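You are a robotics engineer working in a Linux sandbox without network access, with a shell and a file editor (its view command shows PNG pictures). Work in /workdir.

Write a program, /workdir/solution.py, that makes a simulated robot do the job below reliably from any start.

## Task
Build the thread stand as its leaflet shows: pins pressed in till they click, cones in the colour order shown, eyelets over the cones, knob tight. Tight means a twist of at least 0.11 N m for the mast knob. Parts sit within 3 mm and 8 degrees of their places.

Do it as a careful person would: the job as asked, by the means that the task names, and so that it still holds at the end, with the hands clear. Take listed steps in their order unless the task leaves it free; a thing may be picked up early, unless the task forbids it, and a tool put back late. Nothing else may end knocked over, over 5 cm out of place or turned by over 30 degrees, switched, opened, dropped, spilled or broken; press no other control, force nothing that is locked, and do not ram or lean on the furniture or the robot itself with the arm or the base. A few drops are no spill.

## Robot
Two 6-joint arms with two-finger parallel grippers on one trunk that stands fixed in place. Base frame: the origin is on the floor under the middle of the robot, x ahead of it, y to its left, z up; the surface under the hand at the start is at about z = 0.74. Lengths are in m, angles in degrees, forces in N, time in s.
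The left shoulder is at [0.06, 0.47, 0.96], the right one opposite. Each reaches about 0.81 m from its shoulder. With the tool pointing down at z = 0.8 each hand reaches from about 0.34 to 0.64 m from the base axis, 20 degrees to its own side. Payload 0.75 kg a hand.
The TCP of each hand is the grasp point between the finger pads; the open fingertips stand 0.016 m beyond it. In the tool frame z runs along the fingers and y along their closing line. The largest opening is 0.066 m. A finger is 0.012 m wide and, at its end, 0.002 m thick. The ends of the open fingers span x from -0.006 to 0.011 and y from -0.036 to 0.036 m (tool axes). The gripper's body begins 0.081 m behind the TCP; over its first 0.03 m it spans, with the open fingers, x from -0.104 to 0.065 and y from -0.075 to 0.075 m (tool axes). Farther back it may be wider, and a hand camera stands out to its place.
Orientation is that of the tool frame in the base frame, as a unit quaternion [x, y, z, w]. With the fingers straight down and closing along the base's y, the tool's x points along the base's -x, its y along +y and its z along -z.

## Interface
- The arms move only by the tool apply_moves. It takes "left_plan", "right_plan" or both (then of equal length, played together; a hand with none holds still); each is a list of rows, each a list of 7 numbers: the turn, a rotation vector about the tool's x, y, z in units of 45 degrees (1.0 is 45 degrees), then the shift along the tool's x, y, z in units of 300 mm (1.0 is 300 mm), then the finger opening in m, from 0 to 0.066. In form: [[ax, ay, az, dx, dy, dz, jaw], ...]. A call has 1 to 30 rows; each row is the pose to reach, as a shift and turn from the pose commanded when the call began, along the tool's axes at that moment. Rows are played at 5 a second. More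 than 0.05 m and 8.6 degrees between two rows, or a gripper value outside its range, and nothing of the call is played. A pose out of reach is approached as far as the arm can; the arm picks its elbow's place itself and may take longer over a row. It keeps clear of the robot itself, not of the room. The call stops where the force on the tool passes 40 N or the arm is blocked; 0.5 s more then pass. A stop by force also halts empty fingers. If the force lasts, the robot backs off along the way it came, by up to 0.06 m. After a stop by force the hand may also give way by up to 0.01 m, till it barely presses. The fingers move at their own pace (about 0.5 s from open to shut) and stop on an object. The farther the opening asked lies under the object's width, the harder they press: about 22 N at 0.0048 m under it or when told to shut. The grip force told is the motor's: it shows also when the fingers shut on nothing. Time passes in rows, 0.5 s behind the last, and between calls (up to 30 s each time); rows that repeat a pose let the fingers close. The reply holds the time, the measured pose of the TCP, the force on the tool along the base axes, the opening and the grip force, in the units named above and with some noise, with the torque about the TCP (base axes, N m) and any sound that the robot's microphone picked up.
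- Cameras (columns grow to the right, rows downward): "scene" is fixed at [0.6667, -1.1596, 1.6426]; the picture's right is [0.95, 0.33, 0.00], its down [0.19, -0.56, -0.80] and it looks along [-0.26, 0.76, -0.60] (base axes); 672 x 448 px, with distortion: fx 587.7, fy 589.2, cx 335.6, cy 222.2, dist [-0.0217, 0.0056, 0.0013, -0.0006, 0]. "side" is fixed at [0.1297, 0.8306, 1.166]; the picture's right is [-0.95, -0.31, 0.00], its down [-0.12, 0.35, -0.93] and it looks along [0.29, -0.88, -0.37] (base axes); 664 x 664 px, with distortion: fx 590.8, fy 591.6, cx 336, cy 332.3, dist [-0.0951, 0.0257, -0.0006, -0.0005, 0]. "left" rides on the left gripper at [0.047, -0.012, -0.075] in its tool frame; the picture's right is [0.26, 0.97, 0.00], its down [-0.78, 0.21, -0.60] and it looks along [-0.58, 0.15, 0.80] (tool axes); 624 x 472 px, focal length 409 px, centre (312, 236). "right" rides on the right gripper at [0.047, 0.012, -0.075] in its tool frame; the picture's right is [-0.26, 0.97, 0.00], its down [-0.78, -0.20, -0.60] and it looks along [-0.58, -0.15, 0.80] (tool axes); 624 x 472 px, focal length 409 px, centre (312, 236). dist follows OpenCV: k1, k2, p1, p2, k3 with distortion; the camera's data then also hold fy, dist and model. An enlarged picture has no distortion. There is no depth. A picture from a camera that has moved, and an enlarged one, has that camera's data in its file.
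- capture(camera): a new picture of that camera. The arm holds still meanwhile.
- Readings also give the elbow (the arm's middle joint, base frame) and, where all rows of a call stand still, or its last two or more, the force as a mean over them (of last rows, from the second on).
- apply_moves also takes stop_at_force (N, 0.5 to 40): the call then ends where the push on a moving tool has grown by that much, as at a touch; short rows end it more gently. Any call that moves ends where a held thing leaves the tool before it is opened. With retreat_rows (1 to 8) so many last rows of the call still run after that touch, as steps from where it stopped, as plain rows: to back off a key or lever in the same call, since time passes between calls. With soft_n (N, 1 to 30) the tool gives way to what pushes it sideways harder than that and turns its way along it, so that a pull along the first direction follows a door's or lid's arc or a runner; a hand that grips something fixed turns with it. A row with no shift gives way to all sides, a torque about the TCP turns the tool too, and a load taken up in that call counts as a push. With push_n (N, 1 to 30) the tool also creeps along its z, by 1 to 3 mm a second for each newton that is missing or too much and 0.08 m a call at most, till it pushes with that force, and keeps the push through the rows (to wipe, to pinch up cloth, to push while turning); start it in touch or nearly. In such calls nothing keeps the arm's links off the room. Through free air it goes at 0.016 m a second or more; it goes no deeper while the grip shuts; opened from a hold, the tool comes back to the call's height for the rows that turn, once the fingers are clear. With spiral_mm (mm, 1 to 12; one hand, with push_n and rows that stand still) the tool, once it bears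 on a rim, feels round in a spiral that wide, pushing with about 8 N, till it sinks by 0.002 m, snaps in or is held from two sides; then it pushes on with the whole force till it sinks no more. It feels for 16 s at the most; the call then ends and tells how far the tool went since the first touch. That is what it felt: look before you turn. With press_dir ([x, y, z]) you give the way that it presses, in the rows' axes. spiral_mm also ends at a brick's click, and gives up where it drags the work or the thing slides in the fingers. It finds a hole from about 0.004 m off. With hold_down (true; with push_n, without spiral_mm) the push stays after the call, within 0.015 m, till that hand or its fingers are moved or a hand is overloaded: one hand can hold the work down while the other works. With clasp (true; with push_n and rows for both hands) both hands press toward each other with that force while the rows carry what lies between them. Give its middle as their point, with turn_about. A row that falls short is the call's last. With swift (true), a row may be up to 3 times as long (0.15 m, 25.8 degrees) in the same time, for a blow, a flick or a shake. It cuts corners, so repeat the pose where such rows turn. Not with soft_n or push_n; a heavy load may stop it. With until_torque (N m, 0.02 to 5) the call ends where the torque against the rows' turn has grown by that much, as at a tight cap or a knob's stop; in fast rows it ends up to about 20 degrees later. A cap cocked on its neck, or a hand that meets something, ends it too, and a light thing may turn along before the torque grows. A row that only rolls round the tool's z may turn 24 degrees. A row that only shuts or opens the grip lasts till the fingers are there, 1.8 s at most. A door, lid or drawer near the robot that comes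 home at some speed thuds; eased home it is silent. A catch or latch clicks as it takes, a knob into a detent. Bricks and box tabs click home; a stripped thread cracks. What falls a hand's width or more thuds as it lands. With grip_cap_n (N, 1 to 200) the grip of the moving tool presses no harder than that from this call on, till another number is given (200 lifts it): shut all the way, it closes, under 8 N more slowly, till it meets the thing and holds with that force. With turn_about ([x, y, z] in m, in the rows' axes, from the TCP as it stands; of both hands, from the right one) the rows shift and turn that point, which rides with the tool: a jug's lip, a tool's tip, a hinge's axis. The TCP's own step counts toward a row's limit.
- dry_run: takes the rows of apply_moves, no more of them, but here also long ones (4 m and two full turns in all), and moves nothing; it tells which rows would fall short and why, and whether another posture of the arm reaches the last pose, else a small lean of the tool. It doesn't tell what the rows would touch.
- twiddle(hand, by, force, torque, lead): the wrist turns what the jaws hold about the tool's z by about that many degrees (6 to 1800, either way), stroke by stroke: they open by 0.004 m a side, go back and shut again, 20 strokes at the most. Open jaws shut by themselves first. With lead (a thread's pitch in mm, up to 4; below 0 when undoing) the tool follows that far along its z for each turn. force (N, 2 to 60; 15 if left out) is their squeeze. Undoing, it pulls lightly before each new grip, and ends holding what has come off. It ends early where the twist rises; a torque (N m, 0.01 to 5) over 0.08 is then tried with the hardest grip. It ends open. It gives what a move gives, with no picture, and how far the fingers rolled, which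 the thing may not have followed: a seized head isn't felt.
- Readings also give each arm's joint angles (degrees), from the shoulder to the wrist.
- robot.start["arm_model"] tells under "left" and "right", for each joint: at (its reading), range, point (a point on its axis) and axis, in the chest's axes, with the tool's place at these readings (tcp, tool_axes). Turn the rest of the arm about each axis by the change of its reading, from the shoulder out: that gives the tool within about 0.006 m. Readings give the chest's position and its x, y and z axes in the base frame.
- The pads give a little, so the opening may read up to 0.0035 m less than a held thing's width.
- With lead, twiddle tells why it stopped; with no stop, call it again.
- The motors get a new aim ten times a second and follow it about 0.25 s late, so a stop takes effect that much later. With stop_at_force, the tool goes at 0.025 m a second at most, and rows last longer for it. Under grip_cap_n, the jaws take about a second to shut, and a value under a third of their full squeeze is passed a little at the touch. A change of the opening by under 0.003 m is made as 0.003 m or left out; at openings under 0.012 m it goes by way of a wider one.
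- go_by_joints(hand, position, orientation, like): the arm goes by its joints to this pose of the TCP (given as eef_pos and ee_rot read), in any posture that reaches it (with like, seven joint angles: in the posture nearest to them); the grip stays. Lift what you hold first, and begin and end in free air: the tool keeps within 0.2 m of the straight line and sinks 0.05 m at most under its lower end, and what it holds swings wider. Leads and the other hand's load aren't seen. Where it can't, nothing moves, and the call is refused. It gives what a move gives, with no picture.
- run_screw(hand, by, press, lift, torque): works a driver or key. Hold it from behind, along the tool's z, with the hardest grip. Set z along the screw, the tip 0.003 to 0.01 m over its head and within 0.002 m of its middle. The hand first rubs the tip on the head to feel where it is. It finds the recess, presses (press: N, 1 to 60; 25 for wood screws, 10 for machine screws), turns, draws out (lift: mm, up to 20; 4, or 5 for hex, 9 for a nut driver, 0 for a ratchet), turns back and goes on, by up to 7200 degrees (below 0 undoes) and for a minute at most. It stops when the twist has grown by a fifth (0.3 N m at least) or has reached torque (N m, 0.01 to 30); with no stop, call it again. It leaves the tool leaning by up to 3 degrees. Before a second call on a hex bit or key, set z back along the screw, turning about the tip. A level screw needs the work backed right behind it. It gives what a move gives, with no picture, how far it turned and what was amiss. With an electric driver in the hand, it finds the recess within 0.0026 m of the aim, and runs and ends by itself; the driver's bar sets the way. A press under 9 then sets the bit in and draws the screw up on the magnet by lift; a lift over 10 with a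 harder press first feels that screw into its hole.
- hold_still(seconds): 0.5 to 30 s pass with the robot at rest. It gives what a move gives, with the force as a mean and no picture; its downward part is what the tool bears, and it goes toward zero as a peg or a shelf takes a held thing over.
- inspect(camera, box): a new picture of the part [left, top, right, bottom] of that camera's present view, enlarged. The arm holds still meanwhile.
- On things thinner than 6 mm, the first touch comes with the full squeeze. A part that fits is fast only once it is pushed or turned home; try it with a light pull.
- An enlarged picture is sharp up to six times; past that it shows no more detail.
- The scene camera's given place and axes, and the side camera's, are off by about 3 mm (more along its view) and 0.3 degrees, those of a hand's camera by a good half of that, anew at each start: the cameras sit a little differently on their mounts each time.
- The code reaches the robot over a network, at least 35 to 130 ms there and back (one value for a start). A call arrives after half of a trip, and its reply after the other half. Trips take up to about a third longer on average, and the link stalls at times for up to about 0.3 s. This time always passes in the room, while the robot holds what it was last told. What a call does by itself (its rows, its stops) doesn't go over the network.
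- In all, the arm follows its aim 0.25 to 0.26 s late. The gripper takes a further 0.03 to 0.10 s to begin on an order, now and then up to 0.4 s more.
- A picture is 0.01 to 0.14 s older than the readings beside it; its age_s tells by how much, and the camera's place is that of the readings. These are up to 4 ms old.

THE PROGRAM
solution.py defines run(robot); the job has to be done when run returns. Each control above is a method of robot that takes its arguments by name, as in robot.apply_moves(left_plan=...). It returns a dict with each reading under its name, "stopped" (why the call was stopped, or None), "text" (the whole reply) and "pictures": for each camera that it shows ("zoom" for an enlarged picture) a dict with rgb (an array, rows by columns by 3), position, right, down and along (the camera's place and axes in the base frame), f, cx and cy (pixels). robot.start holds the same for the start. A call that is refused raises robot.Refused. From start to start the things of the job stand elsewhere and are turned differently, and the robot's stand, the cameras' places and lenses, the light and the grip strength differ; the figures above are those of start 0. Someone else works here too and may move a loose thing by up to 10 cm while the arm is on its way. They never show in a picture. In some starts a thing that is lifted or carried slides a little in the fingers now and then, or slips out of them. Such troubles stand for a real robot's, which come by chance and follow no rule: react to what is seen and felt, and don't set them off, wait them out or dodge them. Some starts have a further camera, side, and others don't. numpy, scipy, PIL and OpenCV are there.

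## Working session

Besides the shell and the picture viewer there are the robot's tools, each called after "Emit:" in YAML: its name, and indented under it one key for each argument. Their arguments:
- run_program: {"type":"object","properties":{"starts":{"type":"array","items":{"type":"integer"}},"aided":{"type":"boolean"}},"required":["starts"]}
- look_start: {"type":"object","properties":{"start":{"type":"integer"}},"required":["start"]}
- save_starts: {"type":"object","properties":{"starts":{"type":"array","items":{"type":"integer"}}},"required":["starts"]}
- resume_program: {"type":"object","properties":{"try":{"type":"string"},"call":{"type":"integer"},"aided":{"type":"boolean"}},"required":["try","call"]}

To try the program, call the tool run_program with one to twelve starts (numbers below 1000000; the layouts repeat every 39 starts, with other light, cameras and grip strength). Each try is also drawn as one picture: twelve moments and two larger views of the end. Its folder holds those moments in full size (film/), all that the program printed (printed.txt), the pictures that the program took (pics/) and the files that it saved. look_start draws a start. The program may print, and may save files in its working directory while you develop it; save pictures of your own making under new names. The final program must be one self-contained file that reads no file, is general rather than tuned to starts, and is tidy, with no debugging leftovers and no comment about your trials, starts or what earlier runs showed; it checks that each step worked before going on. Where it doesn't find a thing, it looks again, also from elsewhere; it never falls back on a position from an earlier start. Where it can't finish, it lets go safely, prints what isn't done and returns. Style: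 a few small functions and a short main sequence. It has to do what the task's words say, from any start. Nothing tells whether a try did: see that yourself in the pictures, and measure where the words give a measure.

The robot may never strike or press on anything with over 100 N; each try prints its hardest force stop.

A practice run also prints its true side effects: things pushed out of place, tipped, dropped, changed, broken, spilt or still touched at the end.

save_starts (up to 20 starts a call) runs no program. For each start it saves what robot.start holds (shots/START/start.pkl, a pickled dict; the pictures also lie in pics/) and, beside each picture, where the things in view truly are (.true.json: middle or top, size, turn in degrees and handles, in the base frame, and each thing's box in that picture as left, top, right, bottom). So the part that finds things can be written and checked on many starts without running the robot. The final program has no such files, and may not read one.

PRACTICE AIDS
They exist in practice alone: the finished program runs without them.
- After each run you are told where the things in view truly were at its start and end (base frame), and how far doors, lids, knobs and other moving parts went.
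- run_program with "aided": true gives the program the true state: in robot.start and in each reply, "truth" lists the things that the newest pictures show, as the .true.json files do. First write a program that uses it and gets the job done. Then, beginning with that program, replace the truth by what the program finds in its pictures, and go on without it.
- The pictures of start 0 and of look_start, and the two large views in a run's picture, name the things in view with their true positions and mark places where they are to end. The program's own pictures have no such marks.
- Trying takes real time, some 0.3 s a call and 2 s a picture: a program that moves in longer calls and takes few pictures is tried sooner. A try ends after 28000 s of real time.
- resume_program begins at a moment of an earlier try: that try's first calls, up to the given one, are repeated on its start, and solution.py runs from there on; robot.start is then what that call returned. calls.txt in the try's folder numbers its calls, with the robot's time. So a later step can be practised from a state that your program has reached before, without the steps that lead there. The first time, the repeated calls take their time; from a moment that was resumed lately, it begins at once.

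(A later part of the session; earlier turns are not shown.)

```bash
cd /workdir; cat src/g_grasp.py src/h_handle.py
```

```text
# ------------------------------------------------------------------ grasps

def grips(at, tilts, anchor=FINGERTIP, azimuth=0, cost=0):
    """Tool poses in a part's frame that bring a point of the fingers to a point given in mm, and their costs."""
    return [(pointing(np.array(at) * MM, azimuth * DEG, tilt * DEG) @ shift(4 * MM * X * (tilt < 0) - anchor),
             cost + 3 * (tilt < 0)) for tilt in tilts]


def handling(width, force, likeness, tilts, *choices):
    """A part's width in mm, its squeeze in N, the turn that leaves it the same, the tilts at which it rests, its grips."""
    poses, costs = map(np.array, zip(*sum(choices, [])))
    turns = spin(2, np.arange(0, 360, likeness) * DEG)
    return SimpleNamespace(width=width * MM, force=force, turns=turns, tilts=tilts, grips=poses, costs=costs)


LOW_TILTS, LIFT = (12, 24, 33, 41, 48, -32), .045
HANDLING = {
    PIN: handling(8, 200, 12, [90], grips((0, 0, 52), (28, 37, 46, 55), FINGER_PAD), grips((0, 0, 64), (62, 70), cost=.5)),
    PAD: handling(58, 5, 8, [0], grips((0, 0, 4.4), LOW_TILTS), grips((-6, 0, 4.4), (41, 50), cost=2)),
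    HOLDER: handling(39, 15, 8, [0, 97.6, 180], grips((0, 0, 22), LOW_TILTS, FINGER_PAD),
                     grips((0, 0, 24), (52, 58), cost=.5), grips((0, 0, 20), (70, 85, -110, -128), FINGER_PAD, cost=3)),
    BOBBIN: handling(21, 12, 4, [0, 90], grips((0, 0, 4.4), (*LOW_TILTS, 37)), grips((0, 0, 4.4), (55, 90), cost=3)),
    MAST: handling(12, 200, 90, [90], grips((0, 0, 140), (28, 37, 46, 55), FINGER_PAD),
                   grips((0, 0, 110), (62, 70), cost=.5)),
    BAR: handling(18, 200, 360, [0], *(grips((0, y, 4.6), LOW_TILTS, azimuth=azimuth, cost=(y / 45) ** 2)
                                       for y in (0, -24, 24, -66, 66) for azimuth in (90, -90))),
    KNOB: handling(24, 15, 4, [0, 90], grips((0, 0, 6.5), LOW_TILTS), grips((0, 0, 8), (55, 90), cost=3)),
    **dict.fromkeys(CONES.values(), handling(45, 15, 12, [0, 94.5], grips((0, 0, 86), (*LOW_TILTS, 56), FINGER_PAD),
                                             grips((0, 0, 62), (50, 65, 85, -110), FINGER_PAD, cost=3)))}


# Ways into a seat's mouth, as steps of height in mm, lean in degrees and offset in mm.
STRAIGHT = [(3, 0, 0)]
DRAWN_IN = [(3, 0, 1.5), (-2, 0, 1.5), (-4, 0, -4)]
CORNER_FIRST = [(3, 12, 5), (-4, 12, 5), (-5, 12, -5), (-7, 0, -3)]


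class Seat:
    """A place for a part on a parent thing. In mm: where, over what depth they mate and how far above it's let go."""

    def __init__(self, parent, at, depth=0, drop=0, play=3, way=STRAIGHT, turned=np.eye(4), clicks=False):
        self.parent, self.local = parent, shift(np.array(at) * MM) @ turned
        self.depth, self.drop, self.play, self.clicks = depth * MM, drop * MM, play * MM, clicks
        self.way, self.lean = way, way[0][1]

    def pose(self, height=0.):
        return shift(height * Z) @ self.parent.pose() @ self.local

    def approach(self, arm, height, lean=0, offset=0):
        """A pose over the seat, set off away from the arm, or along the diagonal on which a square part leans."""
        pose = self.pose(height)
        way = unit(X + Y * np.sign(arm.shoulder) if self.lean else (pose[:3, 3] - arm.shoulder) * (X + Y))
        return pose @ twist(np.r_[offset * MM * way, lean * DEG * np.cross(way, Z)])


def opening(thing, spare):
    return min(HANDLING[thing.shape].width + spare, OPEN)


def lift(thing):
    """How far a thing has to be lifted to come free."""
    return max(LIFT, (thing.seat.pose(thing.seat.depth + .015) - thing.pose())[2, 3] if thing.seat else 0)


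def rate(arm, thing, pose, rise, holds=None, spare=.016, skip=()):
    """What it costs to hold a thing at a pose, by grip and turn; infinite where the arm can't come, lift and leave."""
    ways = HANDLING[thing.shape]
    holds = ways.grips if holds is None else holds
    tools = pose @ ways.turns @ holds[:, None]
    stops = np.stack([shift(k * rise * Z) @ tools for k in (0, .5, 1)] + [tools @ shift(-k * Z) for k in (.025, .05)], 2)
    q = solve(arm.root(), stops)
    margins = np.minimum(q - LOWEST, HIGHEST - q).min(2)
    costs = np.exp(-np.maximum(margins, 0) / (8 * DEG)).sum(-1) + .25 * q[:, :, 0, 3] ** 2 + .3 * tools[..., 2, 2]
    fine = (margins > 1.5 * DEG).all(-1) & (np.ptp(q, axis=2).max(-1) < 45 * DEG) & (tools[..., 2, 2] < -.2)
    if fine.any():
        gap, radii = gaps(arm, q[fine], opening(thing, spare), skip, loaded=False)
        costs[fine] += .03 * (np.maximum(1 - gap / np.minimum(3 * radii, .018), 0) ** 2).sum((1, 2))
        fine[fine] = (gap > np.minimum(.3 * radii - .5 * MM, 3 * MM)).all((1, 2))
    return np.where(fine, costs + .3, np.inf)


def rate_seat(arm, thing, seat, holds=None):
    costs = rate(arm, thing, seat.pose(seat.drop), seat.depth - seat.drop + .015, holds, .006, [thing])
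    if seat.lean:
        costs += rate(arm, thing, seat.approach(arm, seat.depth, seat.lean), .015, holds, 0, [thing]) / 3
    return costs


def free_spots(thing, rest, count):
    """Some seats on the table before the base, with room round a thing that rests there."""
    cell = thing.cell
    seats = [Seat(cell.rest, (x, y, 0), turned=rest) for x in (-100, -140, -180) for y in range(-200, 201, 40)]
    outlines = carry(np.array([seat.pose() for seat in seats]), thing.shape.edges[::7, 0])
    on_table = carry(inv(cell.rest.pose()), outlines)[..., 0].min(1) > -.225
    room = np.minimum(cell.vacant(outlines, thing).min(1), .04) * on_table
    merit = room - .05 * np.abs(outlines[..., 1].mean(1)) + cell.random.uniform(0, .004, len(seats))
    return [seats[k] for k in np.argsort(-merit)[:count] if room[k] > .015]


def relays(thing):
    """Places where a thing may be left for the other hand or for another grip."""
    cell, shape = thing.cell, thing.shape
    if shape is PIN:
        seats = [Seat(cell.base, at - 13 * Z, 13, 2, 1.5, DRAWN_IN) for at in HOLES]
        return [seat for seat in seats if min(norm(pin.point() - seat.pose()[:3, 3]) for pin in cell.pins) > .02]
    rests = [spin(2, turn * DEG) @ shape.resting(tilt) for tilt in HANDLING[shape].tilts[:1 + (thing.pose()[2, 2] < .7)]
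             for turn in range(0, 360, 360 if shape.round and not tilt else 45)]
    return [seat for rest in rests for seat in free_spots(thing, rest, 10 if len(rests) == 1 else 3)]


def options(thing, seat, onward=0):
    """Ways to bring a thing to a seat: their cost, the thing, the arm, the grip and the seat."""
    for arm in thing.cell.arms:
        if thing.parent is arm:
            yield rate_seat(arm, thing, seat, inv(thing.local())[None]).min() + onward, thing, arm, None, seat
        elif not arm.other.held:
            costs = rate_seat(arm, thing, seat).min(1) + onward
            if np.isfinite(costs).any():
                costs += rate(arm, thing, thing.pose(), lift(thing)).min(1) + HANDLING[thing.shape].costs
            yield costs.min(), thing, arm, costs.argmin(), seat


def aside(thing):
    """The relay that a thing is brought to most easily."""
    ways = [way for seat in relays(thing) for way in options(thing, seat)]
    if not ways:
        raise Trouble(f'no room to set the {thing.name} down')
    return min(ways, key=lambda way: way[0])[-1]


def plan(things, goal):
    """The best way to bring one of these things to the goal, or to a relay on the way there."""
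    ways, cell = [way for thing in things for way in options(thing, goal)], goal.parent.cell
    if min(way[0] for way in ways) > 4:
        last = [rate_seat(arm, things[0], goal).min(1) for arm in cell.arms]
        thing = min(things, key=lambda thing: norm(thing.point() - cell.base.point((-100, 0, 0))))
        for seat in relays(thing):
            onward = min((rate_seat(arm, thing, seat).min(1) + cost).min() for arm, cost in zip(cell.arms, last))
            ways += options(thing, seat, min(onward, 50) + 3)
    cost, *way = min(ways, key=lambda way: way[0])
    if np.isinf(cost):
        raise Trouble(f'no way to bring the {things[0].name} to its place')
    PLAN(cost, *way, goal)  # dev
    return way


# ---------------------------------------------------------------- handling

IN_HAND, ON_TABLE = np.array([2, .3, 2, .7, 3, .7]), np.array([3, 3, .2, .1, .1, 2])
DRAGGED = np.array([1, 1, 0, 0, 0, .4])
WOBBLE = {MAST: (0, 0, 0, .2, .2, 1), BAR: (.2, .2, .1, .3, .3, 1.5)}


def moves(thing):
    """A small and a big move that a thing may have made unseen, in mm and degrees, and the doubt about the big one."""
    if thing.parent in thing.cell.arms:
        return IN_HAND, np.array([7, .5, 7, 1, 10, 1]), .25
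    if thing.shape in (BASE, RACK):
        return .5 * DRAGGED, 8 * DRAGGED, .1
    return .4 * ON_TABLE, np.array([3, 3, 5, 2, 2, 6]) if thing.seat and thing.seat.depth else 3 * ON_TABLE, .25


def locate(thing, views):
    """Fits a thing to pictures, allowing for a small move and for a big one; tells whether it showed."""
    belief, outcomes, (small, big, doubt) = thing.belief, [], moves(thing)
    x, cov, weights = belief.x, belief.cov, np.sqrt([view.count(thing) + 1e-9 for view in views])
    for sigmas, order in [(small, 1), (big, 1), (big, -1)]:
        belief.x, belief.cov = x.copy(), cov.copy()
        for move in (sigmas, .3 * small):
            thing.loosen(move)
            shares = [measure(view, thing, .4) for view in views[::order]]
        share = np.average(shares[::order], weights=weights)
        outcomes.append((share - doubt * (sigmas is big), belief.x, belief.cov))
        LOCATE(thing, shares[::order], share)  # dev
        if share > .7:
            break
    merit, belief.x, belief.cov = max(outcomes, key=lambda outcome: outcome[0])
    return merit > .2


def look(arms, thing, point, half):
    """Measures a thing and all that lies round a point, in whole and in enlarged pictures."""
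    LOOK(arms, thing, point, half)  # dev
    cell, views = thing.cell, [arm.snap() for arm in arms[::-1]]
    views += [view.enlarged(point, half) for view in views]
    for other in cell.parts:
        if other is thing or other.parent in cell.arms or other.distance(point) > half + .06:
            continue
        if other.shape not in (BASE, RACK):
            other.loosen(np.multiply(WOBBLE.get(other.shape, 0), other.placed))
            for view in views:
                measure(view, other, .4)
        elif not locate(other, views) and sum(view.count(other) for view in views) > 200:
            raise Trouble(f'the {other.name} has moved')
    if not locate(thing, views):
        raise Trouble(f'the {thing.name} is not where it was thought to be')


def watch(arm, thing, point, across):
    """Brings a free arm to where its camera sees a point across the line of sight that an arm's camera has now."""
    cell, other, count, arm.jaw = arm.cell, arm.other, 600, OPEN
    turn, tilt, distance, right, down = cell.random.uniform((-1, -.2, .15, -.14, -.4), (1, 1.1, .36, .14, .15), (count, 5)).T
    tools = pointing(0 * Z, heading(point - arm.shoulder) + turn, tilt)
    cameras, rays = tools @ arm.mount(), unit(np.c_[right, down, np.ones(count)])
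    tools = shift(point - carry(cameras, (rays * distance[:, None])[:, None])[:, 0]) @ tools
    q = solve(arm.root(), tools)
    fine = reachable(q)
    fine[fine] = clearance(arm, q[fine]) > .04
    eyes, hand = (tools @ arm.mount())[fine, :3, 3], body(other, other.joints(), other.gap, loaded=False)
    marks = point + np.concatenate([around(5) * .008 + Z * z for z in (.001, .012, .024)])
    crossed = unit(point - (across.pose() @ across.mount())[:3, 3])
    merits = [in_sight(cell, eye, marks, hand, [thing]).mean() * norm(np.cross(crossed, unit(point - eye))) ** 2
              * (1 - .5 * unit(point - eye)[2] ** 2) / (.2 + norm(point - eye)) for eye in eyes]
    for k in np.argsort(merits)[:-4:-1]:
        with suppress(Trouble):
            go(arm, tools[fine][k])
            WATCH(arm, merits[k], eyes[k] - point)  # dev
            return True
    return False


def lower(arm, tool, slack):
    """Lowers the tool step by step till it's near a pose; gives how far above that it stops."""
    stalls, height = 0, (arm.pose() - tool)[2, 3]
    while stalls < 3 and height > slack:
        arm.slide(shift(max(height - .012, 0) * Z) @ tool, .1, push=-2.5 * stalls * Z, free=False)
        before, height = height, (arm.pose() - tool)[2, 3]
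        stalls = stalls + 1 if height > before - 2 * MM else 0
        SHOW(arm, f'lower {height / MM:.1f}', tool)  # dev
    return height


def draw_out(arm, thing, hold):
    """Lifts a gripped thing free; puts it back if the rack or the base that it stood in comes along."""
    start, support, stood, height = arm.pose(), thing.parent, thing.local(), lift(thing)
    wedges = thing.shape in (PIN, MAST) and support in (thing.cell.rack, thing.cell.base)
    thing.suppose(start @ inv(hold), IN_HAND, arm)
    if not arm.slide(shift(height * Z) @ start, .12 if wedges else .35, free=False):
        raise Trouble(f'the {thing.name} could not be lifted')
    if wedges and (view := arm.snap()).count(support) > 60 and not locate(support, [view]):
        if lower(arm, start, 2 * MM) < 4 * MM:
            thing.suppose(support.pose() @ stood, 1, support)
        raise Trouble(f'the {support.name} came along')
    thing.seat = None


def pick(arm, thing, grip):
    ways = HANDLING[thing.shape]
    hold = ways.turns[rate(arm, thing, thing.pose(), lift(thing), ways.grips[[grip]]).argmin()] @ ways.grips[grip]
    arm.jaw = opening(thing, .016)
    go(arm, thing.pose() @ hold @ shift(-.05 * Z))
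    thing.loosen(ON_TABLE * (thing.pose()[2, 3] < TABLE + .003))
    look([arm], thing, (thing.pose() @ hold)[:3, 3], .03 + ways.width / 2)
    tool = thing.pose() @ hold
    arm.settle(shift(.012 * Z) @ tool, (1.5 * MM, 5 * MM), legs=[(arm.line(shift(.017 * Z) @ tool), .5)])
    if lower(arm, shift(-.5 * MM * Z) @ tool, 1.5 * MM) > 4.5 * MM:
        raise Trouble(f'the fingers do not get round the {thing.name}')
    SEE(thing.cell, 'before grip', tool[:3, 3])  # dev
    arm.grip(0, grip_cap_n=ways.force)
    SHOW(arm, 'gripped')  # dev
    if not .7 * ways.width - MM < arm.gap < 1.1 * ways.width + 2 * MM:
        raise Trouble(f'the {thing.name} was missed')
    draw_out(arm, thing, ways.grips[grip])


def sight(arms, thing, seat, height):
    """Measures a held thing against its seat, from a second side if its own hand can't see it there; gives its offset."""
    point, half = seat.pose(height)[:3, 3], .018 + HANDLING[thing.shape].width / 2
    look(arms, thing, point, half)
    if seat.lean and arms[1:] and watch(arms[1], thing, point, arms[1]):
        WHERE(thing, seat)  # dev
        view = arms[1].snap()
        for view, part in product([view, view.enlarged(point, half)], [seat.parent, thing]):
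            measure(view, part, .4)
    WHERE(thing, seat)  # dev
    return (thing.pose() - seat.pose())[:3, 3]


def enter(arms, thing, seat, tool):
    """Sets a held thing just over its seat and lowers it, and again, a little aside, where it rests on a rim."""
    arm, height, foot, way = arms[0], seat.depth, thing.local()[:3, 3], seat.way
    for attempt in range(12):
        sight(arms, thing, seat, height + .006)
        hover, nudge = tool(height + .015, way[0][1]), shift(arm.cell.random.normal(0, .15 * MM * attempt, 3) * (X + Y))
        if (np.abs(hover - arm.pose())[:3] > [.08, .08, .08, .012]).any():
            arm.settle(hover, (4 * MM, 6 * MM), foot)
            continue
        path = [nudge @ tool(height + rise * MM, lean, offset) for rise, lean, offset in way]
        arm.settle(path[0], (seat.play, 3.5 * MM), foot)
        if path[1:]:
            arm.follow((np.concatenate([arm.line(end, start) for start, end in pairwise(path)]), .06), free=False)
        SEE(thing.cell, 'over mouth', seat.pose(height)[:3, 3])  # dev
        if lower(arm, nudge @ tool(max(height - 8 * MM, seat.drop)), 2 * MM) < 6 * MM and not seat.depth:
            return
        offset = sight(arms, thing, seat, height)
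        if seat.depth and offset[2] < max(height - 3.5 * MM, seat.drop + 3 * MM) and norm(offset[:2]) < seat.play + 1.5 * MM:
            height, way = seat.drop + lower(arm, tool(seat.drop), 2 * MM), STRAIGHT
            if height < max(seat.drop + 4 * MM, seat.depth - .022):
                return
            if height > seat.depth - 3.5 * MM:
                height, way = seat.depth, seat.way
        arm.slide(tool(height + .012, way[0][1]), .3)
    raise Trouble(f'the {thing.name} does not go in')


def press(arm, thing, tool):
    """Presses down harder and harder, until the thing clicks."""
    for force in range(8, 40, 4):
        if arm.clicked or not arm.slide(shift(min((arm.pose() - tool)[2, 3], 0) * Z) @ tool, .08, push=-force * Z, free=False):
            break
        SHOW(arm, f'press {force}', tool)  # dev
    arm.slide(shift(2 * MM * Z) @ arm.pose(), .08, free=False)
    if not arm.clicked:
        raise Trouble(f'the {thing.name} did not click')


def put(arm, thing, seat):
    def tool(height, lean=0, offset=0):
        return seat.approach(arm, height, lean, offset) @ turn @ inv(thing.local())

    ways = HANDLING[thing.shape]
    turn = ways.turns[rate_seat(arm, thing, seat, inv(thing.local())[None]).argmin()]
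    go(arm, tool(seat.depth + .015, seat.lean))
    arms = [arm, arm.other] if seat.depth and watch(arm.other, thing, seat.pose(seat.depth)[:3, 3], arm) else [arm]
    thing.seat, arm.clicked = seat, False
    enter(arms, thing, seat, tool)
    if seat.clicks:
        press(arm, thing, tool(0))
    SEE(thing.cell, 'lowered', seat.pose()[:3, 3])  # dev
    thing.suppose(seat.pose(), (1, 1, 1.5, .5, .5, 1) if seat.depth else ON_TABLE, seat.parent)
    arm.grip(max(opening(thing, .006), arm.gap + .006))
    arm.slide(arm.pose() @ shift(-.05 * Z), .5)
    look(arms, thing, thing.point(np.minimum(1.4 * thing.shape.middle, 70) * Z), .018 + ways.width / 2)
    WHERE(thing, seat)  # dev


def take_stock(arm, variety=0):
    """Looks over an arm's half of the table, and follows the base and the rack if they have moved; gives the pictures."""
    views = look_round(arm, variety)
    for block in (arm.cell.base, arm.cell.rack):
        showing = sorted(views, key=lambda view: -view.count(block))[:4]
        if sum(view.count(block) for view in showing) > 200 and not locate(block, showing):
            seek_block(block, views, block.pose(), .15)
    return views


def spot(thing, views, middle, reach):
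    """Finds a thing that may have fallen: upright or tipped, on the table, the base or the rack, flat or askew."""
    cell, shape, poses = thing.cell, thing.shape, []
    for tilt, ground in product(HANDLING[shape].tilts, (TABLETOP, BASE, RACK)):
        found = sightings(cell, views, shape, middle, reach, tilt, ground)
        poses += [pose for pose in found if cell.room(carry(pose, shape.middle[None] * MM), thing) > 0][:2]
    slack = 4 + 70 * shape.span * (not shape.round)
    return any(adopt(thing, views, poses, (slack, slack, *sigmas, 8), .55) for sigmas in [(.3, .2, .2), (6, 8, 8)])


def find_again(thing, seat):
    """Looks from above for a thing that is not where it was thought to be: at its seat, then ever farther off."""
    cell, last, views = thing.cell, thing.point(), []
    thing.suppose(shift(-Z), 0)
    for variety, reach in [(0, .2), (1, .4), (1, .9)]:
        for arm in sorted(cell.arms, key=lambda arm: norm(arm.shoulder - last)):
            views += take_stock(arm, variety)
            mated = [seat.pose(height) for height in np.arange(0, seat.depth, .012)]
            thing.seat = seat if adopt(thing, views, mated, (1, 1, 4, 2, 2, 1), parent=seat.parent) else None
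            if thing.seat or spot(thing, views, last, reach):
                return
    raise Trouble(f'the {thing.name} is lost')


def get_clear(arm, thing):
    """Takes a hand straight out of a seat with what it holds, or back from what it has lost, and then up."""
    if arm.held and arm.gap < .6 * HANDLING[thing.shape].width:
        thing.suppose(thing.pose(), 0)
    if not arm.held:
        arm.grip(max(opening(thing, .016), arm.gap))
        arm.slide(arm.pose() @ shift(-.03 * Z), .5)
    elif thing.seat:
        arm.slide(shift(lift(thing) * Z) @ arm.pose(), .12, free=False)
        thing.seat = None
    for height in (.1, .05):
        with suppress(Trouble):
            return go(arm, shift(height * Z) @ arm.pose())


def recover(arm, thing, seat):
    """Gets clear after a mishap, and finds out where things are now."""
    get_clear(arm, thing)
    if arm.held:
        thing.loosen(moves(thing)[1])
        take_stock(arm.other)
        return
    park_both(arm)
    if thing.parent is thing.cell.rack:
        take_stock(arm)
    else:
        find_again(thing, thing.seat or seat)


def install(things, goal):
    """Brings one of these like things to a seat, by way of a relay if need be, and tries again after a mishap."""
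    things = [thing for thing in things if not thing.placed]
    for _ in range(10):
        thing, arm, grip, seat = plan(things, goal)
        try:
            if thing.parent is not arm:
                pick(arm, thing, grip)
            put(arm, thing, seat)
            park_both(arm.other)
        except Trouble as trouble:
            print(f'Trying again: {trouble}.')
            MISHAP(arm, thing)  # dev
            recover(arm, thing, seat)
        if thing.seat is goal and (thing.pose() - goal.pose())[2, 3] < 3 * MM and (arm.clicked or not goal.clicks):
            if goal.depth:
                thing.placed = True
                thing.suppose(goal.pose(), (goal.play / MM / 4, goal.play / MM / 4, .1, .3, .3, 1), goal.parent)
            return
        things = [thing]
    raise Trouble(f'the {things[0].name} is not in its place')
```

```bash
cd /workdir; cat src/i_job.py src/dev.py; cat build.py; cat exp/common.py exp/full.py exp/r.py
```

```text
# -------------------------------------------------------------------- knob

KNOB_HOLDS = np.array([pose for pose, _ in grips((4, 0, 8), (41, 48, 54))])
BAR_LEVEL, KNOB_LEVEL, THREAD = 200, 212, 6


def sweep(knob):
    """The arm, and its tool poses round the knob's axis, that give the longest clockwise stroke."""
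    turns, sweeps = HANDLING[KNOB].turns, []
    for arm in knob.cell.arms:
        for hold, costs in zip(KNOB_HOLDS, rate(arm, knob, shift(knob.point()), .01, KNOB_HOLDS, skip=[knob])):
            for first in range(len(turns)):
                order = first - np.arange(len(turns))
                sweeps.append((arm, turns[order[:np.isfinite(costs[order]).argmin()][1:-2]] @ hold))
    return max(sweeps, key=lambda way: len(way[1]))


def swing_to(arm, knob, tools, first, half=.04):
    """Swings the open fingers round the knob to one of the tool poses, and measures the knob there."""
    now = norm(tools[:, :3, :3] - arm.pose()[:3, :3], axis=(1, 2)).argmin()
    way = np.linspace(now, first - 1, abs(now - first + 1) + 1).round().astype(int)
    q = solve(arm.root(), shift(knob.point()) @ tools)
    arm.follow((q[way], .9), (q[[first]], .1))
    knob.loosen((.2, .2, .4, .2, .2, 0))
    look([arm], knob, knob.point(), half)


def wind(arm, knob, tools, squeeze, **limit):
    """Takes the knob at the first tool pose, turns it through the others and lets go; tells whether it resisted."""
    start = shift(knob.point()) @ tools[0]
    if norm((start - arm.pose())[:3, 3]) > 2 * MM:
        arm.settle(start, (1.2 * MM, 2 * MM))
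    arm.grip(0, grip_cap_n=squeeze)
    SHOW(arm, 'wind from', start)  # dev
    axis = knob.point() + ((arm.pose() - start)[2, 3] - 1.5 * MM) * Z
    turned = arm.follow((solve(arm.root(), shift(axis) @ tools), .6 if limit else 1), free=False, **limit)
    SHOW(arm, f'wound {limit} h {(knob.local()[2, 3] / MM - KNOB_LEVEL):.1f} skew {skew(knob.cell) / DEG:.1f}', shift(axis) @ tools[-1])  # dev
    arm.grip(opening(knob, .016))
    return not turned


def skew(cell):
    return heading((inv(cell.base.pose()) @ cell.bar.pose())[:3, 0])


def screw_down(arm, knob, tools):
    """Runs the knob down with a light grip, then turns it with a hard one until it has resisted twice."""
    strokes, stops = 90 / (len(tools) - 2), 0
    for _ in range(int(.9 * THREAD * strokes)):
        swing_to(arm, knob, tools, 1)
        wind(arm, knob, tools[1:], 12)
    for _ in range(int(THREAD * strokes)):
        swing_to(arm, knob, tools, 1)
        resisted = wind(arm, knob, tools[1:9] if stops else tools[1:], 200, until_torque=.19 if stops else .1)
        stops = (stops + 1) * resisted
        if stops > 1 and knob.local()[2, 3] < (KNOB_LEVEL + 3) * MM:
            return
    raise Trouble('the knob does not get tight')


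def tighten(knob):
    """Screws the knob tight, then eases the bar, which it drags along, back over the cones."""
    arm, tools = sweep(knob)
    if len(tools) < 7:
        raise Trouble('no room to turn the knob')
    arm.jaw = opening(knob, .016)
    go(arm, shift(knob.point()) @ tools[0] @ shift(-.05 * Z))
    look([arm], knob, knob.point(), .04)
    arm.slide(shift(knob.point()) @ tools[0], .3)
    screw_down(arm, knob, tools)
    for _ in range(3):
        swing_to(arm, knob, tools, 4, .12)
        if abs(error := skew(knob.cell)) < 1.5 * DEG:
            break
        wind(arm, knob, spin(2, np.linspace(0, -.7 * error, 4)) @ tools[4], 5, until_torque=.05)
    print('SKEW', error / DEG, 'h', knob.local()[2, 3] / MM - KNOB_LEVEL)  # dev
    arm.slide(arm.pose() @ shift(-.05 * Z), .5)


# --------------------------------------------------------------------- job

def read_colours(cell, views):
    """Sorts the cones from left to right, as in the leaflet's drawing of the stand from above."""
    rings = (np.outer(-74 - 34.5 * np.arange(4), Y)[:, None] + 38 * Z + 7 * np.roll(around(16), 1, 1)) * MM
    tones = np.full((len(views), 64, 3), np.nan)
    for view, tone in zip(views, tones):
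        points = carry(inv(view.camera()) @ cell.leaflet.pose(), rings.reshape(-1, 3))
        seen = view.shows(points, [cell.leaflet])
        tone[seen] = view.tones(view.pixels(points[seen]))
    inks = np.nanmedian(tones.reshape(-1, 4, 16, 3), (0, 2))
    if np.isnan(inks).any():
        raise Trouble('the colour order cannot be read')
    cell.cones = max(permutations(cell.cones), key=lambda cones: (inks * [cone.shape.paint for cone in cones]).sum())
    print('Colour order:', ', '.join(cone.name for cone in cell.cones))


def steps(cell):
    """The leaflet's steps: the things to choose from, and the seat. What they would wall in is moved out first."""
    base, mast, order = cell.base, cell.mast, (1, 2, 0, 3)
    for thing in (cell.bobbin, cell.knob):
        if (np.abs(thing.point() - base.point((80, 0, 0)))[:2] < (.12, .22)).all():
            yield [thing], aside(thing)
    for y in ROW:
        yield cell.pins, Seat(base, (0, y, 3.6), 18.4, 7, 1.5, DRAWN_IN, clicks=True)
    pins = sorted(cell.pins, key=lambda pin: -pin.point()[1])
    for k in order:
        yield cell.pads, Seat(pins[k], (0, 0, 18.4), 85, 45, 1)
    for k in order:
        yield cell.holders, Seat(pins[k], (0, 0, 26.4), 77, 30, 1)
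    yield [cell.bobbin], Seat(base, PEG, 18, 10, .5)
    yield [mast], Seat(base, SOCKET - 18 * Z, 18, 1, 1.5, CORNER_FIRST)
    for k in order:
        yield [cell.cones[k]], Seat(pins[k], (0, 0, 26.4), 77, 3, 2)
    yield [cell.bar], Seat(mast, (0, 0, BAR_LEVEL), 24, 2, .5)
    yield [cell.knob], Seat(mast, (0, 0, KNOB_LEVEL + THREAD), THREAD, 1, .7)


def stand_clear(cell):
    """Sets down what a hand still holds and takes both hands away."""
    for arm in cell.arms:
        with suppress(Trouble, cell.robot.Refused):
            if thing := arm.held:
                put(arm, thing, aside(thing))
        with suppress(Trouble, cell.robot.Refused):
            arm.grip(max(arm.jaw, arm.gap + .01))
            park(arm)


def run(robot):
    cell = Cell(robot)
    try:
        read_colours(cell, survey(cell))
        for things, seat in steps(cell):
            install(things, seat)
        tighten(cell.knob)
        print('The thread stand is built.')
    except Exception as trouble:
        CRASH(trouble)  # dev
        left = [thing.name for thing in cell.loose if not thing.placed]
        print(f'Stopped: {trouble}. Not done:', ', '.join(left + ['tightening the knob']))
    stand_clear(cell)
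# development hooks (never part of the final file)
import pickle, os, time
np.set_printoptions(precision=3, suppress=True, linewidth=170)
_st = dict(n=0, last=None, lag=[], save=True, verbose=True)
def TRACE(view, uv, met, w): _st['last'] = (view, uv, met, w)
def NOTE(thing, share, change, after, least):
    last, _st['last'] = _st['last'], None
    if last is None or change is None:
        if _st['verbose']: print('   fit', thing.name, 'not in view')
        return
    view, uv, met, w = last; _st['n'] += 1
    if _st['verbose']: print(f"   fit {_st['n']} {view.arm.side[0]} {thing.name} share {share:.2f} n {len(uv)} w {norm(w):.1f} d {(change[:3]/MM).round(1)} {(change[3:]/DEG).round(1)} sd {(np.sqrt(np.diag(after))/np.repeat([MM,DEG],3)).round(2)}", '' if share >= least else 'FAIL')
    if _st['save']:
        im = view.rgb[..., ::-1].copy()
        for p, m in zip(uv, met): cv2.circle(im, (int(p[0]*16), int(p[1]*16)), 14, (0, 255, 0) if m > .5 else (0, 0, 255), -1, cv2.LINE_AA, 4)
        cv2.putText(im, f"{_st['n']} {thing.name} {share:.2f}", (4, 465), 0, .7, (0, 255, 255), 2)
        os.makedirs('fits', exist_ok=True); cv2.imwrite(f"fits/{_st['n']:03d}.jpg", im)
def LAG(arm, wanted, ways, ok): pass
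def SHOW(arm, tag='', goal=None):
    r = arm.reply; T = arm.pose()
    print(f"{r['time_s']:.1f} {arm.side[0]} {tag} p {(T[:3,3]/MM).round(1)}", '' if goal is None else f"err {((T-goal)[:3,3]/MM).round(1)} {(untwist(T@inv(goal))[3:]/DEG).round(1)}", 'F', arm.force, 'M', r[arm.side+'_moment'], 'gap', arm.gap, r[arm.side+'_finger_force'], r['stopped'] or '', {k: v for k, v in r.items() if not k.startswith(('left', 'right', 'chest')) and k not in ('text', 'pictures', 'truth', 'time_s', 'stopped')} or '')
def TRUTH(reply, name): return [t for t in reply.get('truth', []) if name in t['name']]
def FIXED(robot, cam, P, half):
    pic = robot.start['pictures'][cam] if cam in robot.start.get('pictures', {}) else robot.capture(camera=cam)['pictures'][cam]
    Q = carry(inv(camera_pose(pic)), np.array([P], float))[0]; u, v = Q[:2]/Q[2]*pic['f']+[pic['cx'], pic['cy']]
    H, W = pic['rgb'].shape[:2]; k = half*pic['f']/Q[2]
    return robot.inspect(camera=cam, box=[float(x) for x in (max(0, u-k*W/H), max(0, v-k), min(W, u+k*W/H), min(H, v+k))])
import builtins
_log = open('log.txt', 'w') if 'runs' in os.getcwd() else None
def print(*a, **k):
    builtins.print(*a, **k, file=_log, flush=True) if _log else builtins.print(*a, **k)
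def SIGHT(kept):
    if _st['verbose']: print('   sightings', [np.round(k, 3).tolist() for k in kept[:7]])
def ADOPT(thing, outcomes):
    if _st.get('adopt', True): print('   adopt', thing.name, [(round(float(o[0]), 2), ((o[1][:2, 3] + o[3][thing.slots][:2]) / MM).round().astype(int).tolist()) for o in outcomes[1:]])
def PLAN(cost, thing, arm, grip, seat, goal):
    _st['plan'] = cost; g = None if grip is None else HANDLING[thing.shape].grips[grip]
    if _st.get('plans', True): print(f"PLAN {thing.name} at {(thing.point()/MM).round()} {arm.side} cost {cost:.1f}", '' if g is None else f"tilt {np.arctan2(-g[2,0],-g[2,2])/DEG:.0f} off {g[1,3]/MM:.0f}", 'goal' if seat is goal else 'relay', (seat.local[:3,3]/MM).round())
def WATCH(arm, merit, d): print(f'   watch {arm.side} merit {merit:.2f} az {heading(d)/DEG:.0f} el {np.arcsin(unit(d)[2])/DEG:.0f} dist {norm(d):.2f}')
def WHERE(thing, seat):
    slots = np.union1d(thing.ancestry(), seat.parent.ancestry()); T, _, S = thing.belief.predict(lambda x: inv(seat.parent.pose(x) @ seat.local) @ thing.pose(x), slots)
    R = T[:3, :3]; print('   where', thing.name, (T[:3, 3]/MM).round(1), 'lean', (T[:2, 2]/DEG).round(1), 'yaw', round(heading(T[:3, 0])/DEG, 1), 'sd', (np.sqrt(np.diag(R@S[:3, :3]@R.T))/MM).round(2), 'own', (thing.belief.x[thing.slots]/np.repeat([MM, DEG], 3)).round(1))
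def SEE(cell, tag, P):
    if _st.get('see'):
        cam = 'side' if 'side' in _st.get('cams', ()) else 'scene'; r = FIXED(cell.robot, cam, P, .07); _st['n'] += 1
        im = r['pictures']['zoom']['rgb'][..., ::-1].copy(); cv2.putText(im, f"{_st['n']} {tag}", (4, 25), 0, .8, (0, 255, 255), 2); os.makedirs('see', exist_ok=True); cv2.imwrite(f"see/{_st['n']:03d}.jpg", im)
def MISHAP(arm, thing):
    SHOW(arm, 'MISHAP ' + thing.name); print('   believed', (thing.point()/MM).round(), 'text:', arm.reply['text'][:300].replace('\n', ' '))
    r = arm.robot.capture(camera='scene'); print('   truth', [(t['name'], t.get('centre'), t.get('size'), t.get('yaw')) for t in r.get('truth', []) if thing.name.split()[-1] in t['name']])
    _st['n'] += 1; os.makedirs('see', exist_ok=True); cv2.imwrite(f"see/{_st['n']:04d}_mishap.jpg", r['pictures']['scene']['rgb'][..., ::-1])
    if 'save_state' in globals(): save_state(arm.cell, f"mishap{_st['n']}")
def LOCATE(thing, shares, share):
    _st.setdefault('located', []).append((thing.name, share))
    if _st.get('locate', True): print('   locate', thing.name, np.round(shares, 2), 'own', (thing.belief.x[thing.slots]/np.repeat([MM, DEG], 3)).round(1))
def LOOK(arms, thing, point, half):
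    if _st.get('record') and 'dump' in globals():
        os.makedirs('looks', exist_ok=True); dump(thing.cell, f"looks/{_st['calls']}", (thing.cell, arms, thing, point, half)); print('   LOOK', _st['calls'], thing.name)
def CRASH(t):
    if type(t).__name__ == 'Done': raise t
    if not isinstance(t, Trouble):
        import traceback; print('Trying CRASH', traceback.format_exc())
import sys, glob
final = sys.argv[1] == 'final'
text = ''.join(open(f).read() for f in sorted(glob.glob('/workdir/src/?_*.py')))
if final:
    text = ''.join(l for l in text.splitlines(True) if not l.rstrip().endswith('# dev'))
else:
    text += '\n\n' + open('/workdir/src/dev.py').read()
    for f in sys.argv[1:]:
        if f != 'dev': text += '\n\n' + open(f).read()
open('/workdir/solution.py', 'w').write(text)
compile(text, 'solution.py', 'exec'); print(len(text.splitlines()), 'lines')
class Counting:
    def __init__(s,robot,n=0): s._r=robot; _st['calls']=n
    def __getattr__(s,k):
        v=getattr(s._r,k)
        if not callable(v) or k=='Refused': return v
        def f(**kw): _st['calls']+=1; return v(**kw)
        return f
class _P(pickle.Pickler):
    def persistent_id(s,o):
        if isinstance(o,type) and o.__name__ in('Cell','Arm','Thing','Belief','View','Shape','Seat'): return ('class',o.__name__)
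        if o is s.robot: return ('robot',)
        if isinstance(o,Shape):
            for k,v in list(globals().items())+list(CONES.items()):
                if v is o: return ('shape',k)
class _U(pickle.Unpickler):
    def persistent_load(s,p): return s.robot if p[0]=='robot' else CONES[p[1]] if p[1] in CONES else globals()[p[1]]
def save_state(c,name):
    with open(name+'.state','wb') as f: p=_P(f); p.robot=c.robot; p.dump((c,_st.get('calls')))
    print('STATE',name,'call',_st.get('calls'))
def dump(c,name,what):
    with open(name,'wb') as f: p=_P(f); p.robot=c.robot; p.dump(what)
def load_state(robot,path,take=True):
    u=_U(open('/workdir/runs/'+path+'.state','rb')); u.robot=robot=Counting(robot); c,_st['calls']=u.load()
    for t in c.things: t.__dict__.setdefault('seat',None)
    if take:
        for a in c.arms: a.take(robot.start)
    return c
def gaze0(arm, P, dist, az, tilt, px=(0,-.3)):
    T = pointing(0*Z, az*DEG, tilt*DEG); C = T@arm.mount()
    return shift(np.array(P)-carry(C, unit(np.array([[*px,1.]]))*dist)[0])@T
def radial(arm,P): return heading(np.array(P)-arm.shoulder)/DEG
def zoom0(arm, P, half):
    Q = carry(inv(arm.pose()@arm.mount()), np.array([P]))[0]; u,v = Q[:2]/Q[2]*408.7+[312,236]; k=min(max(half*408.7/Q[2],40),235)
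    u=np.clip(u,k*1.32,624-k*1.32); v=np.clip(v,k,472-k)
    return arm.snap([max(0,u-k*1.32),max(0,v-k),min(624,u+k*1.32),min(472,v+k)])
_run,_install,_survey,_Cell,_tighten,_steps=run,install,survey,Cell,tighten,steps
def go_on(robot,state=None,last=None,**st):
    """Runs the real main; with a state, from after that state's step on."""
    global install,survey,Cell,tighten,read_colours,steps
    st={**dict(save=True,verbose=True,see=False,adopt=True,record=True),**st}
    class Done(Exception): pass
    def survey(c):
        _st.update(save=False,verbose=False,adopt=False); views=_survey(c); _st.update(st); return views
    def steps(c):
        if not state: c.step=0; save_state(c,'s0')
        for things,seat in _steps(c):
            on=[t for t in things if t.placed and t.parent is seat.parent and norm((t.local()-seat.local)[:3,3])<.01]
            if not on and not all(t.placed for t in things): yield things,seat
    def install(things,seat):
        c=things[0].cell; c.step+=1; print('STEP',c.step,things[0].name,f'cpu {time.process_time():.0f} wall {time.time()-t0:.0f}')
        try: _install(things,seat)
        except Trouble as t:
            print('Trying FAILED STEP',t)
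            if things[0].name in('pin','mast','knob'): raise
            stand_clear(c)
        save_state(c,f's{c.step}')
        if c.step==last: raise Done
    def tighten(knob):
        print('STEP tighten',f'cpu {time.process_time():.0f} wall {time.time()-t0:.0f}'); _tighten(knob); print('STEP end',f'cpu {time.process_time():.0f} wall {time.time()-t0:.0f}')
    t0=time.time(); _st['cams']=list(robot.start.get('pictures',{}))
    if state:
        c=load_state(robot,state); _st.update(st); Cell=lambda robot:c; survey=read_colours=lambda *a:None
    else: robot=Counting(robot)
    try: _run(robot)
    except Done: pass
def run(robot): go_on(robot)
def run(robot):
    HANDLING[HOLDER].force=200
    global recover
    class Quit(Exception): pass
    def recover(*a): raise Quit
    try: go_on(robot,'043_start20/s11',last=12)
    except Quit: pass
```

```bash
cd /workdir; cat tools/off.py tools/drops.py tools/feas.py; cat /tmp/t5.py; ls /tmp/found_* | head -60; cat tools/brief.sh tools/step.sh
```

```text
exec(open('/workdir/tools/lib.py').read())
from truth import things as true_things
def offline(run):
    n=int(run.split('start')[-1]); c=Cell(Fake(n)); side={a.side:a for a in c.arms}; c.views=[]
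    for f in sorted(glob.glob(f'/workdir/runs/{run}/pics/*.png')):
        h=f.split('_')[-1][:-4]
        if h in side and '/000_' not in f: c.views.append(View(side[h],load_pic(f)))
    for v in c.views: v.other_hand=(np.zeros((1,3)),np.zeros(1))
    c.more=c.views[18:]; c.views=c.views[:18]
    for a in c.arms: calibrate(a,[v for v in c.views if v.arm is a])
    [v.mask_fingers() for v in c.more]
    c.truth=true_things(n); return c
RUNS=[f'016_start{n}' for n in (0,1,3,5,11,12,20,22,23,37)]
zone=lambda p:(p[:,0]>.15)&(p[:,0]<.82)&(abs(p[:,1])<.66)
def paint_of(views,t):
    pts=probes(t.shape,np.eye(4),np.random.default_rng(0)); out=[]
    for v in views:
        uv=v.pixels(carry(inv(v.camera())@t.pose(),pts)); ok=v.sample(v.clear,uv)>0
        if ok[:24].sum()>12 and ok[24:45].sum()>12:
            f=v.tones(uv); out.append(np.median(f[:24][ok[:24]],0)-np.median(f[24:45][ok[24:45]],0))
    return np.array(out)
def restore(run):
    c=offline(run); o,c.belief.x,c.belief.cov=pickle.load(open(f'/tmp/{run}.c','rb'))
    for t,(p,k) in zip(c.things,o): t.origin,t.parent=p,(None if k is None else c.things[k])
    c.rest.shape=SURROUNDINGS; c.rest.suppose(c.base.pose(),0)
    return c
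def overlay(v,things):
    im=v.rgb[...,::-1].copy()
    for t in things:
        for p in v.edges(t,inv(v.camera())@t.pose())[1]: cv2.circle(im,(int(p[0]*16),int(p[1]*16)),10,(0,255,255),-1,cv2.LINE_AA,4)
    return im
def errors(c):
    A,B,N=[],[],[]
    for t in c.truth:
        if t['name'] in('mast','spool pin'): continue
        p=min(((k.point((-28.9,0,0)) if k is c.bar else k.point())[:2] for k in c.things if t['name'].split()[-1]==k.name.split()[-1]),key=lambda p:norm(p-t['centre'][:2])); A.append(p); B.append(t['centre'][:2]); N.append(t['name'].split()[-1][:3])
    A,B=np.array(A)@[1,1j],np.array(B)@[1,1j]; ok=abs(A-B)<.05; a,b=A-A[ok].mean(),B-B[ok].mean(); r=(b*a.conj())[ok].sum(); r/=abs(r)
    return ' '.join(f'{n}{e:.1f}' for n,e in zip(N,abs(a*r-b)/MM))+f' | turn {np.angle(r)/DEG:.2f}'
RUNS17=[f'017_start{n}' for n in (2,3,4,6,7,8,9,23)]
def store(c,run): pickle.dump(([(t.origin,t.parent and c.things.index(t.parent)) for t in c.things],c.belief.x,c.belief.cov),open(f'/tmp/{run}.c','wb'))
exec(open('/workdir/exp/common.py').read())
def state(path): return load_state(Fake(int(path.split('/')[0].split('start')[1])),path,take=False)
def pic_files(run):
    """call number -> picture file"""
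    calls=[int(l.split()[0]) for l in open(f'/workdir/runs/{run}/calls.txt') if l.split()[-1] in('capture','inspect')]
    files=sorted((f for f in glob.glob(f'/workdir/runs/{run}/pics/*.png') if '/000_' not in f),key=lambda f:int(f.split('/')[-1].split('_')[0]))
    return dict(zip(calls[-len(files):],files))
exec(open('/workdir/tools/replay.py').read())
import ast,time
def load_drop(run,n):
    def ld(name):
        u=_U(open(f'/workdir/runs/{run}/{name}','rb')); u.robot=Fake(int(run.split('start')[1])); return u.load()
    c,thing,last,info=ld(f'views{n}'); call=ld(f'drop{n}')[3]; files=pic_files(run); side={a.side:a for a in c.arms}; views=[]
    for (s,q,gap,hand),k in zip(info,[k for k in files if k>call]):
        assert s in files[k]; v=View(side[s],load_pic(files[k])); v.gap,v.other_hand=gap,hand; v.mask_fingers(); views.append(v)
    l=next(l for l in open(f'/workdir/runs/{run}/log.txt') if l.startswith(f'RESULT drop {n} '))
    truth=ast.literal_eval(l[l.index('call'):].split(' ',2)[2])
    for a in c.arms: a.clicked=False
    return c,thing,last[:3,3],views,truth
DROPS=[(f'045_start{s}',n) for s in (2,6,12,27) for n in range(10) if os.path.exists(f'/workdir/runs/045_start{s}/views{n}')]
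exec(open('/workdir/tools/off.py').read())
import json
_st['verbose']=False
PLATE={int(k):v for k,v in json.load(open('/workdir/tools/plates.json')).items()}
def true_cell(n):
    c=Cell(Fake(n)); T=true_things(n); by=lambda s:[t for t in T if t['name']==s]
    bx,by_=PLATE[n]; c.base.suppose(shift([bx,by_,TABLE]),0); c.rest.shape=SURROUNDINGS; c.rest.suppose(c.base.pose(),0)
    c.leaflet.suppose(c.base.pose()@shift([.15,.02,.005])@spin(1,30*DEG),0)
    at=lambda t:shift([*t['centre'][:2],TABLE])
    for g,s in((c.pads,'felt pad'),(c.holders,'cone holder'),(c.cones,'overlock cone'),([c.bobbin],'wound bobbin')):
        for k,t in zip(g,by(s)): k.suppose(at(t),0)
    t=by('guide bar')[0]; c.bar.suppose(at(t)@spin(2,(t['yaw']+90)*DEG)@shift(.0289*X),0)
    t=by('mast')[0]; c.rack.suppose(at(t)@spin(2,(t['yaw']+90)*DEG)@shift(.1*Y),0); c.mast.suppose(c.rack.pose()@shift([0,-.1,.004]),0,c.rack)
    for k,p in enumerate(c.pins): p.suppose(c.rack.pose()@shift([0,.1-.05*k,.004]),0,c.rack)
    r=np.random.default_rng(n)
    while True:
        p=c.base.point((r.uniform(-200,-80),r.uniform(-330,200),0))
        if c.vacant(p[None])>.035: break
    c.knob.suppose(shift(p),0)
    for a in c.arms: a.reading=solve(a.root(),outlook(a,*OUTLOOKS[-1]))
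    return c
_st['plans']=False
def bring(c,things,seat,out):
    things=[t for t in things if not t.placed]
    for hop in range(4):
        try: t,arm,g,s=plan(things,seat)
        except Trouble:
            t=things[0]; why=[int(np.isfinite(rate(a,t,t.pose(),.045)).any()) for a in c.arms]+[int(np.isfinite(rate_seat(a,t,seat)).any()) for a in c.arms]
            out.append(f'**{t.name.split()[-1]}{why}{((t.point()-c.base.point())[:2]/MM).round()}**'); t.suppose(seat.pose(),0,seat.parent); t.placed=True; return t
        if t in things: things=[t]
        cost=_st['plan']
        t.suppose(s.pose(),0,s.parent); G=HANDLING[t.shape].grips[g]; tilt=np.arctan2(-G[2,0],-G[2,2])/DEG
        out.append(f"{t.name.split()[-1][:3]}:{arm.side[0]}{tilt:.0f}/{cost:.1f}{'' if s is seat else '>'}{'*'*int(cost>(4 if s is seat else 8))}")
        if s is seat: t.placed=seat.depth>0; return t
    out.append('**LOOP**'); t.suppose(seat.pose(),0,seat.parent); t.placed=True; return t
def whole(n):
    c=true_cell(n); out=[]; t0=time.process_time()
    for things,seat in steps(c): bring(c,things,seat,out)
    arm,tools=sweep(c.knob)
    print(n,PLATE[n],' '.join(o for o in out if ALL or '*' in o),sum('>' in o for o in out),'relays',arm.side,4*len(tools),f'{time.process_time()-t0:.0f}s',flush=True)
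ALL=False
if __name__=='__main__':
    ALL=len(sys.argv)<6
    for n in map(int,sys.argv[1:]): whole(n)
exec(open('/workdir/tools/drops.py').read())
_st.update(verbose=False,locate=False,adopt=False,plans=False)
for run,n in DROPS[int(sys.argv[1])::2]:
    c,t,last,views,truth=load_drop(run,n); t0=time.time(); near=min(c.arms,key=lambda a:norm(a.shoulder-last))
    for k,vs in enumerate([[v for v in views if v.arm is near],views]):
        if ok:=spot(t,vs,last,.2+.2*k): break
    p=t.point(t.shape.middle); best=min(truth,key=lambda x:norm(p-x[0])) if truth else None
    print(run[9:],n,t.name,'FOUND' if ok else 'lost',k,(p/MM).round(),'tilt',round(np.arccos(t.pose()[2,2])/DEG),'true',best and (((p-best[0])/MM).round().tolist(),best[1]),f'{time.time()-t0:.0f}s',flush=True)
    dump(c,f'/tmp/found_{run}_{n}',(c,t,ok))
/tmp/found_045_start12_0
/tmp/found_045_start12_1
/tmp/found_045_start12_2
/tmp/found_045_start12_3
/tmp/found_045_start12_4
/tmp/found_045_start12_5
/tmp/found_045_start12_6
/tmp/found_045_start12_7
/tmp/found_045_start12_8
/tmp/found_045_start12_9
/tmp/found_045_start27_0
/tmp/found_045_start27_1
/tmp/found_045_start27_2
/tmp/found_045_start27_3
/tmp/found_045_start27_4
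/tmp/found_045_start27_6
/tmp/found_045_start27_7
/tmp/found_045_start27_8
/tmp/found_045_start27_9
/tmp/found_045_start2_0
/tmp/found_045_start2_1
/tmp/found_045_start2_2
/tmp/found_045_start2_3
/tmp/found_045_start2_4
/tmp/found_045_start2_5
/tmp/found_045_start2_6
/tmp/found_045_start2_7
/tmp/found_045_start2_8
/tmp/found_045_start2_9
/tmp/found_045_start6_0
/tmp/found_045_start6_1
/tmp/found_045_start6_2
/tmp/found_045_start6_3
/tmp/found_045_start6_4
/tmp/found_045_start6_5
/tmp/found_045_start6_6
/tmp/found_045_start6_7
/tmp/found_045_start6_8
/tmp/found_045_start6_9
#!/bin/bash
# brief.sh RUNPREFIX : steps, plans and troubles
for d in /workdir/runs/$1*; do echo "== $(basename $d)"; grep -E "^(STEP|PLAN|Trying|Stopped|The thread|missing)|truth|STOPPED" $d/log.txt | sed -E 's/ +/ /g; s/ cpu [0-9]+ wall/ w/; s/^PLAN [a-z ]+ at / /; s/\.\]/]/g; s/\. / /g; s/ off 0//; s/goal \[[^]]*\]/goal/; s/cost //' | cut -c1-${2:-150} | awk '/^STEP/{printf "\n%s",$0; next} /^ \[/{printf "%s;",$0; next} {printf "\n   %s",$0}'; echo; done
#!/bin/bash
# step.sh RUN STEP [lines] [width] : log of one step, good fits of other things dropped
awk -v s="STEP $2 " 'index($0,"STEP ")==1{on=index($0,s)==1; if(on) name=$3=="felt"?"pad":$3=="cone"?"holder":$3=="guide"?"bar":$4=="cone"?$3:$3} on && !/not in view/ && (!/^   fit/ || index($0,name))' /workdir/runs/$1/log.txt | sed -E 's/ M \[[^]]*\]//; s/ +/ /g; s/ sd \[[^]]*\]//; s/\[ /[/g; s/ \]/]/g; s/felt pad/pad/; s/share //; s/ n [0-9]+//' | head -${3:-60} | cut -c1-${4:-140}
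```

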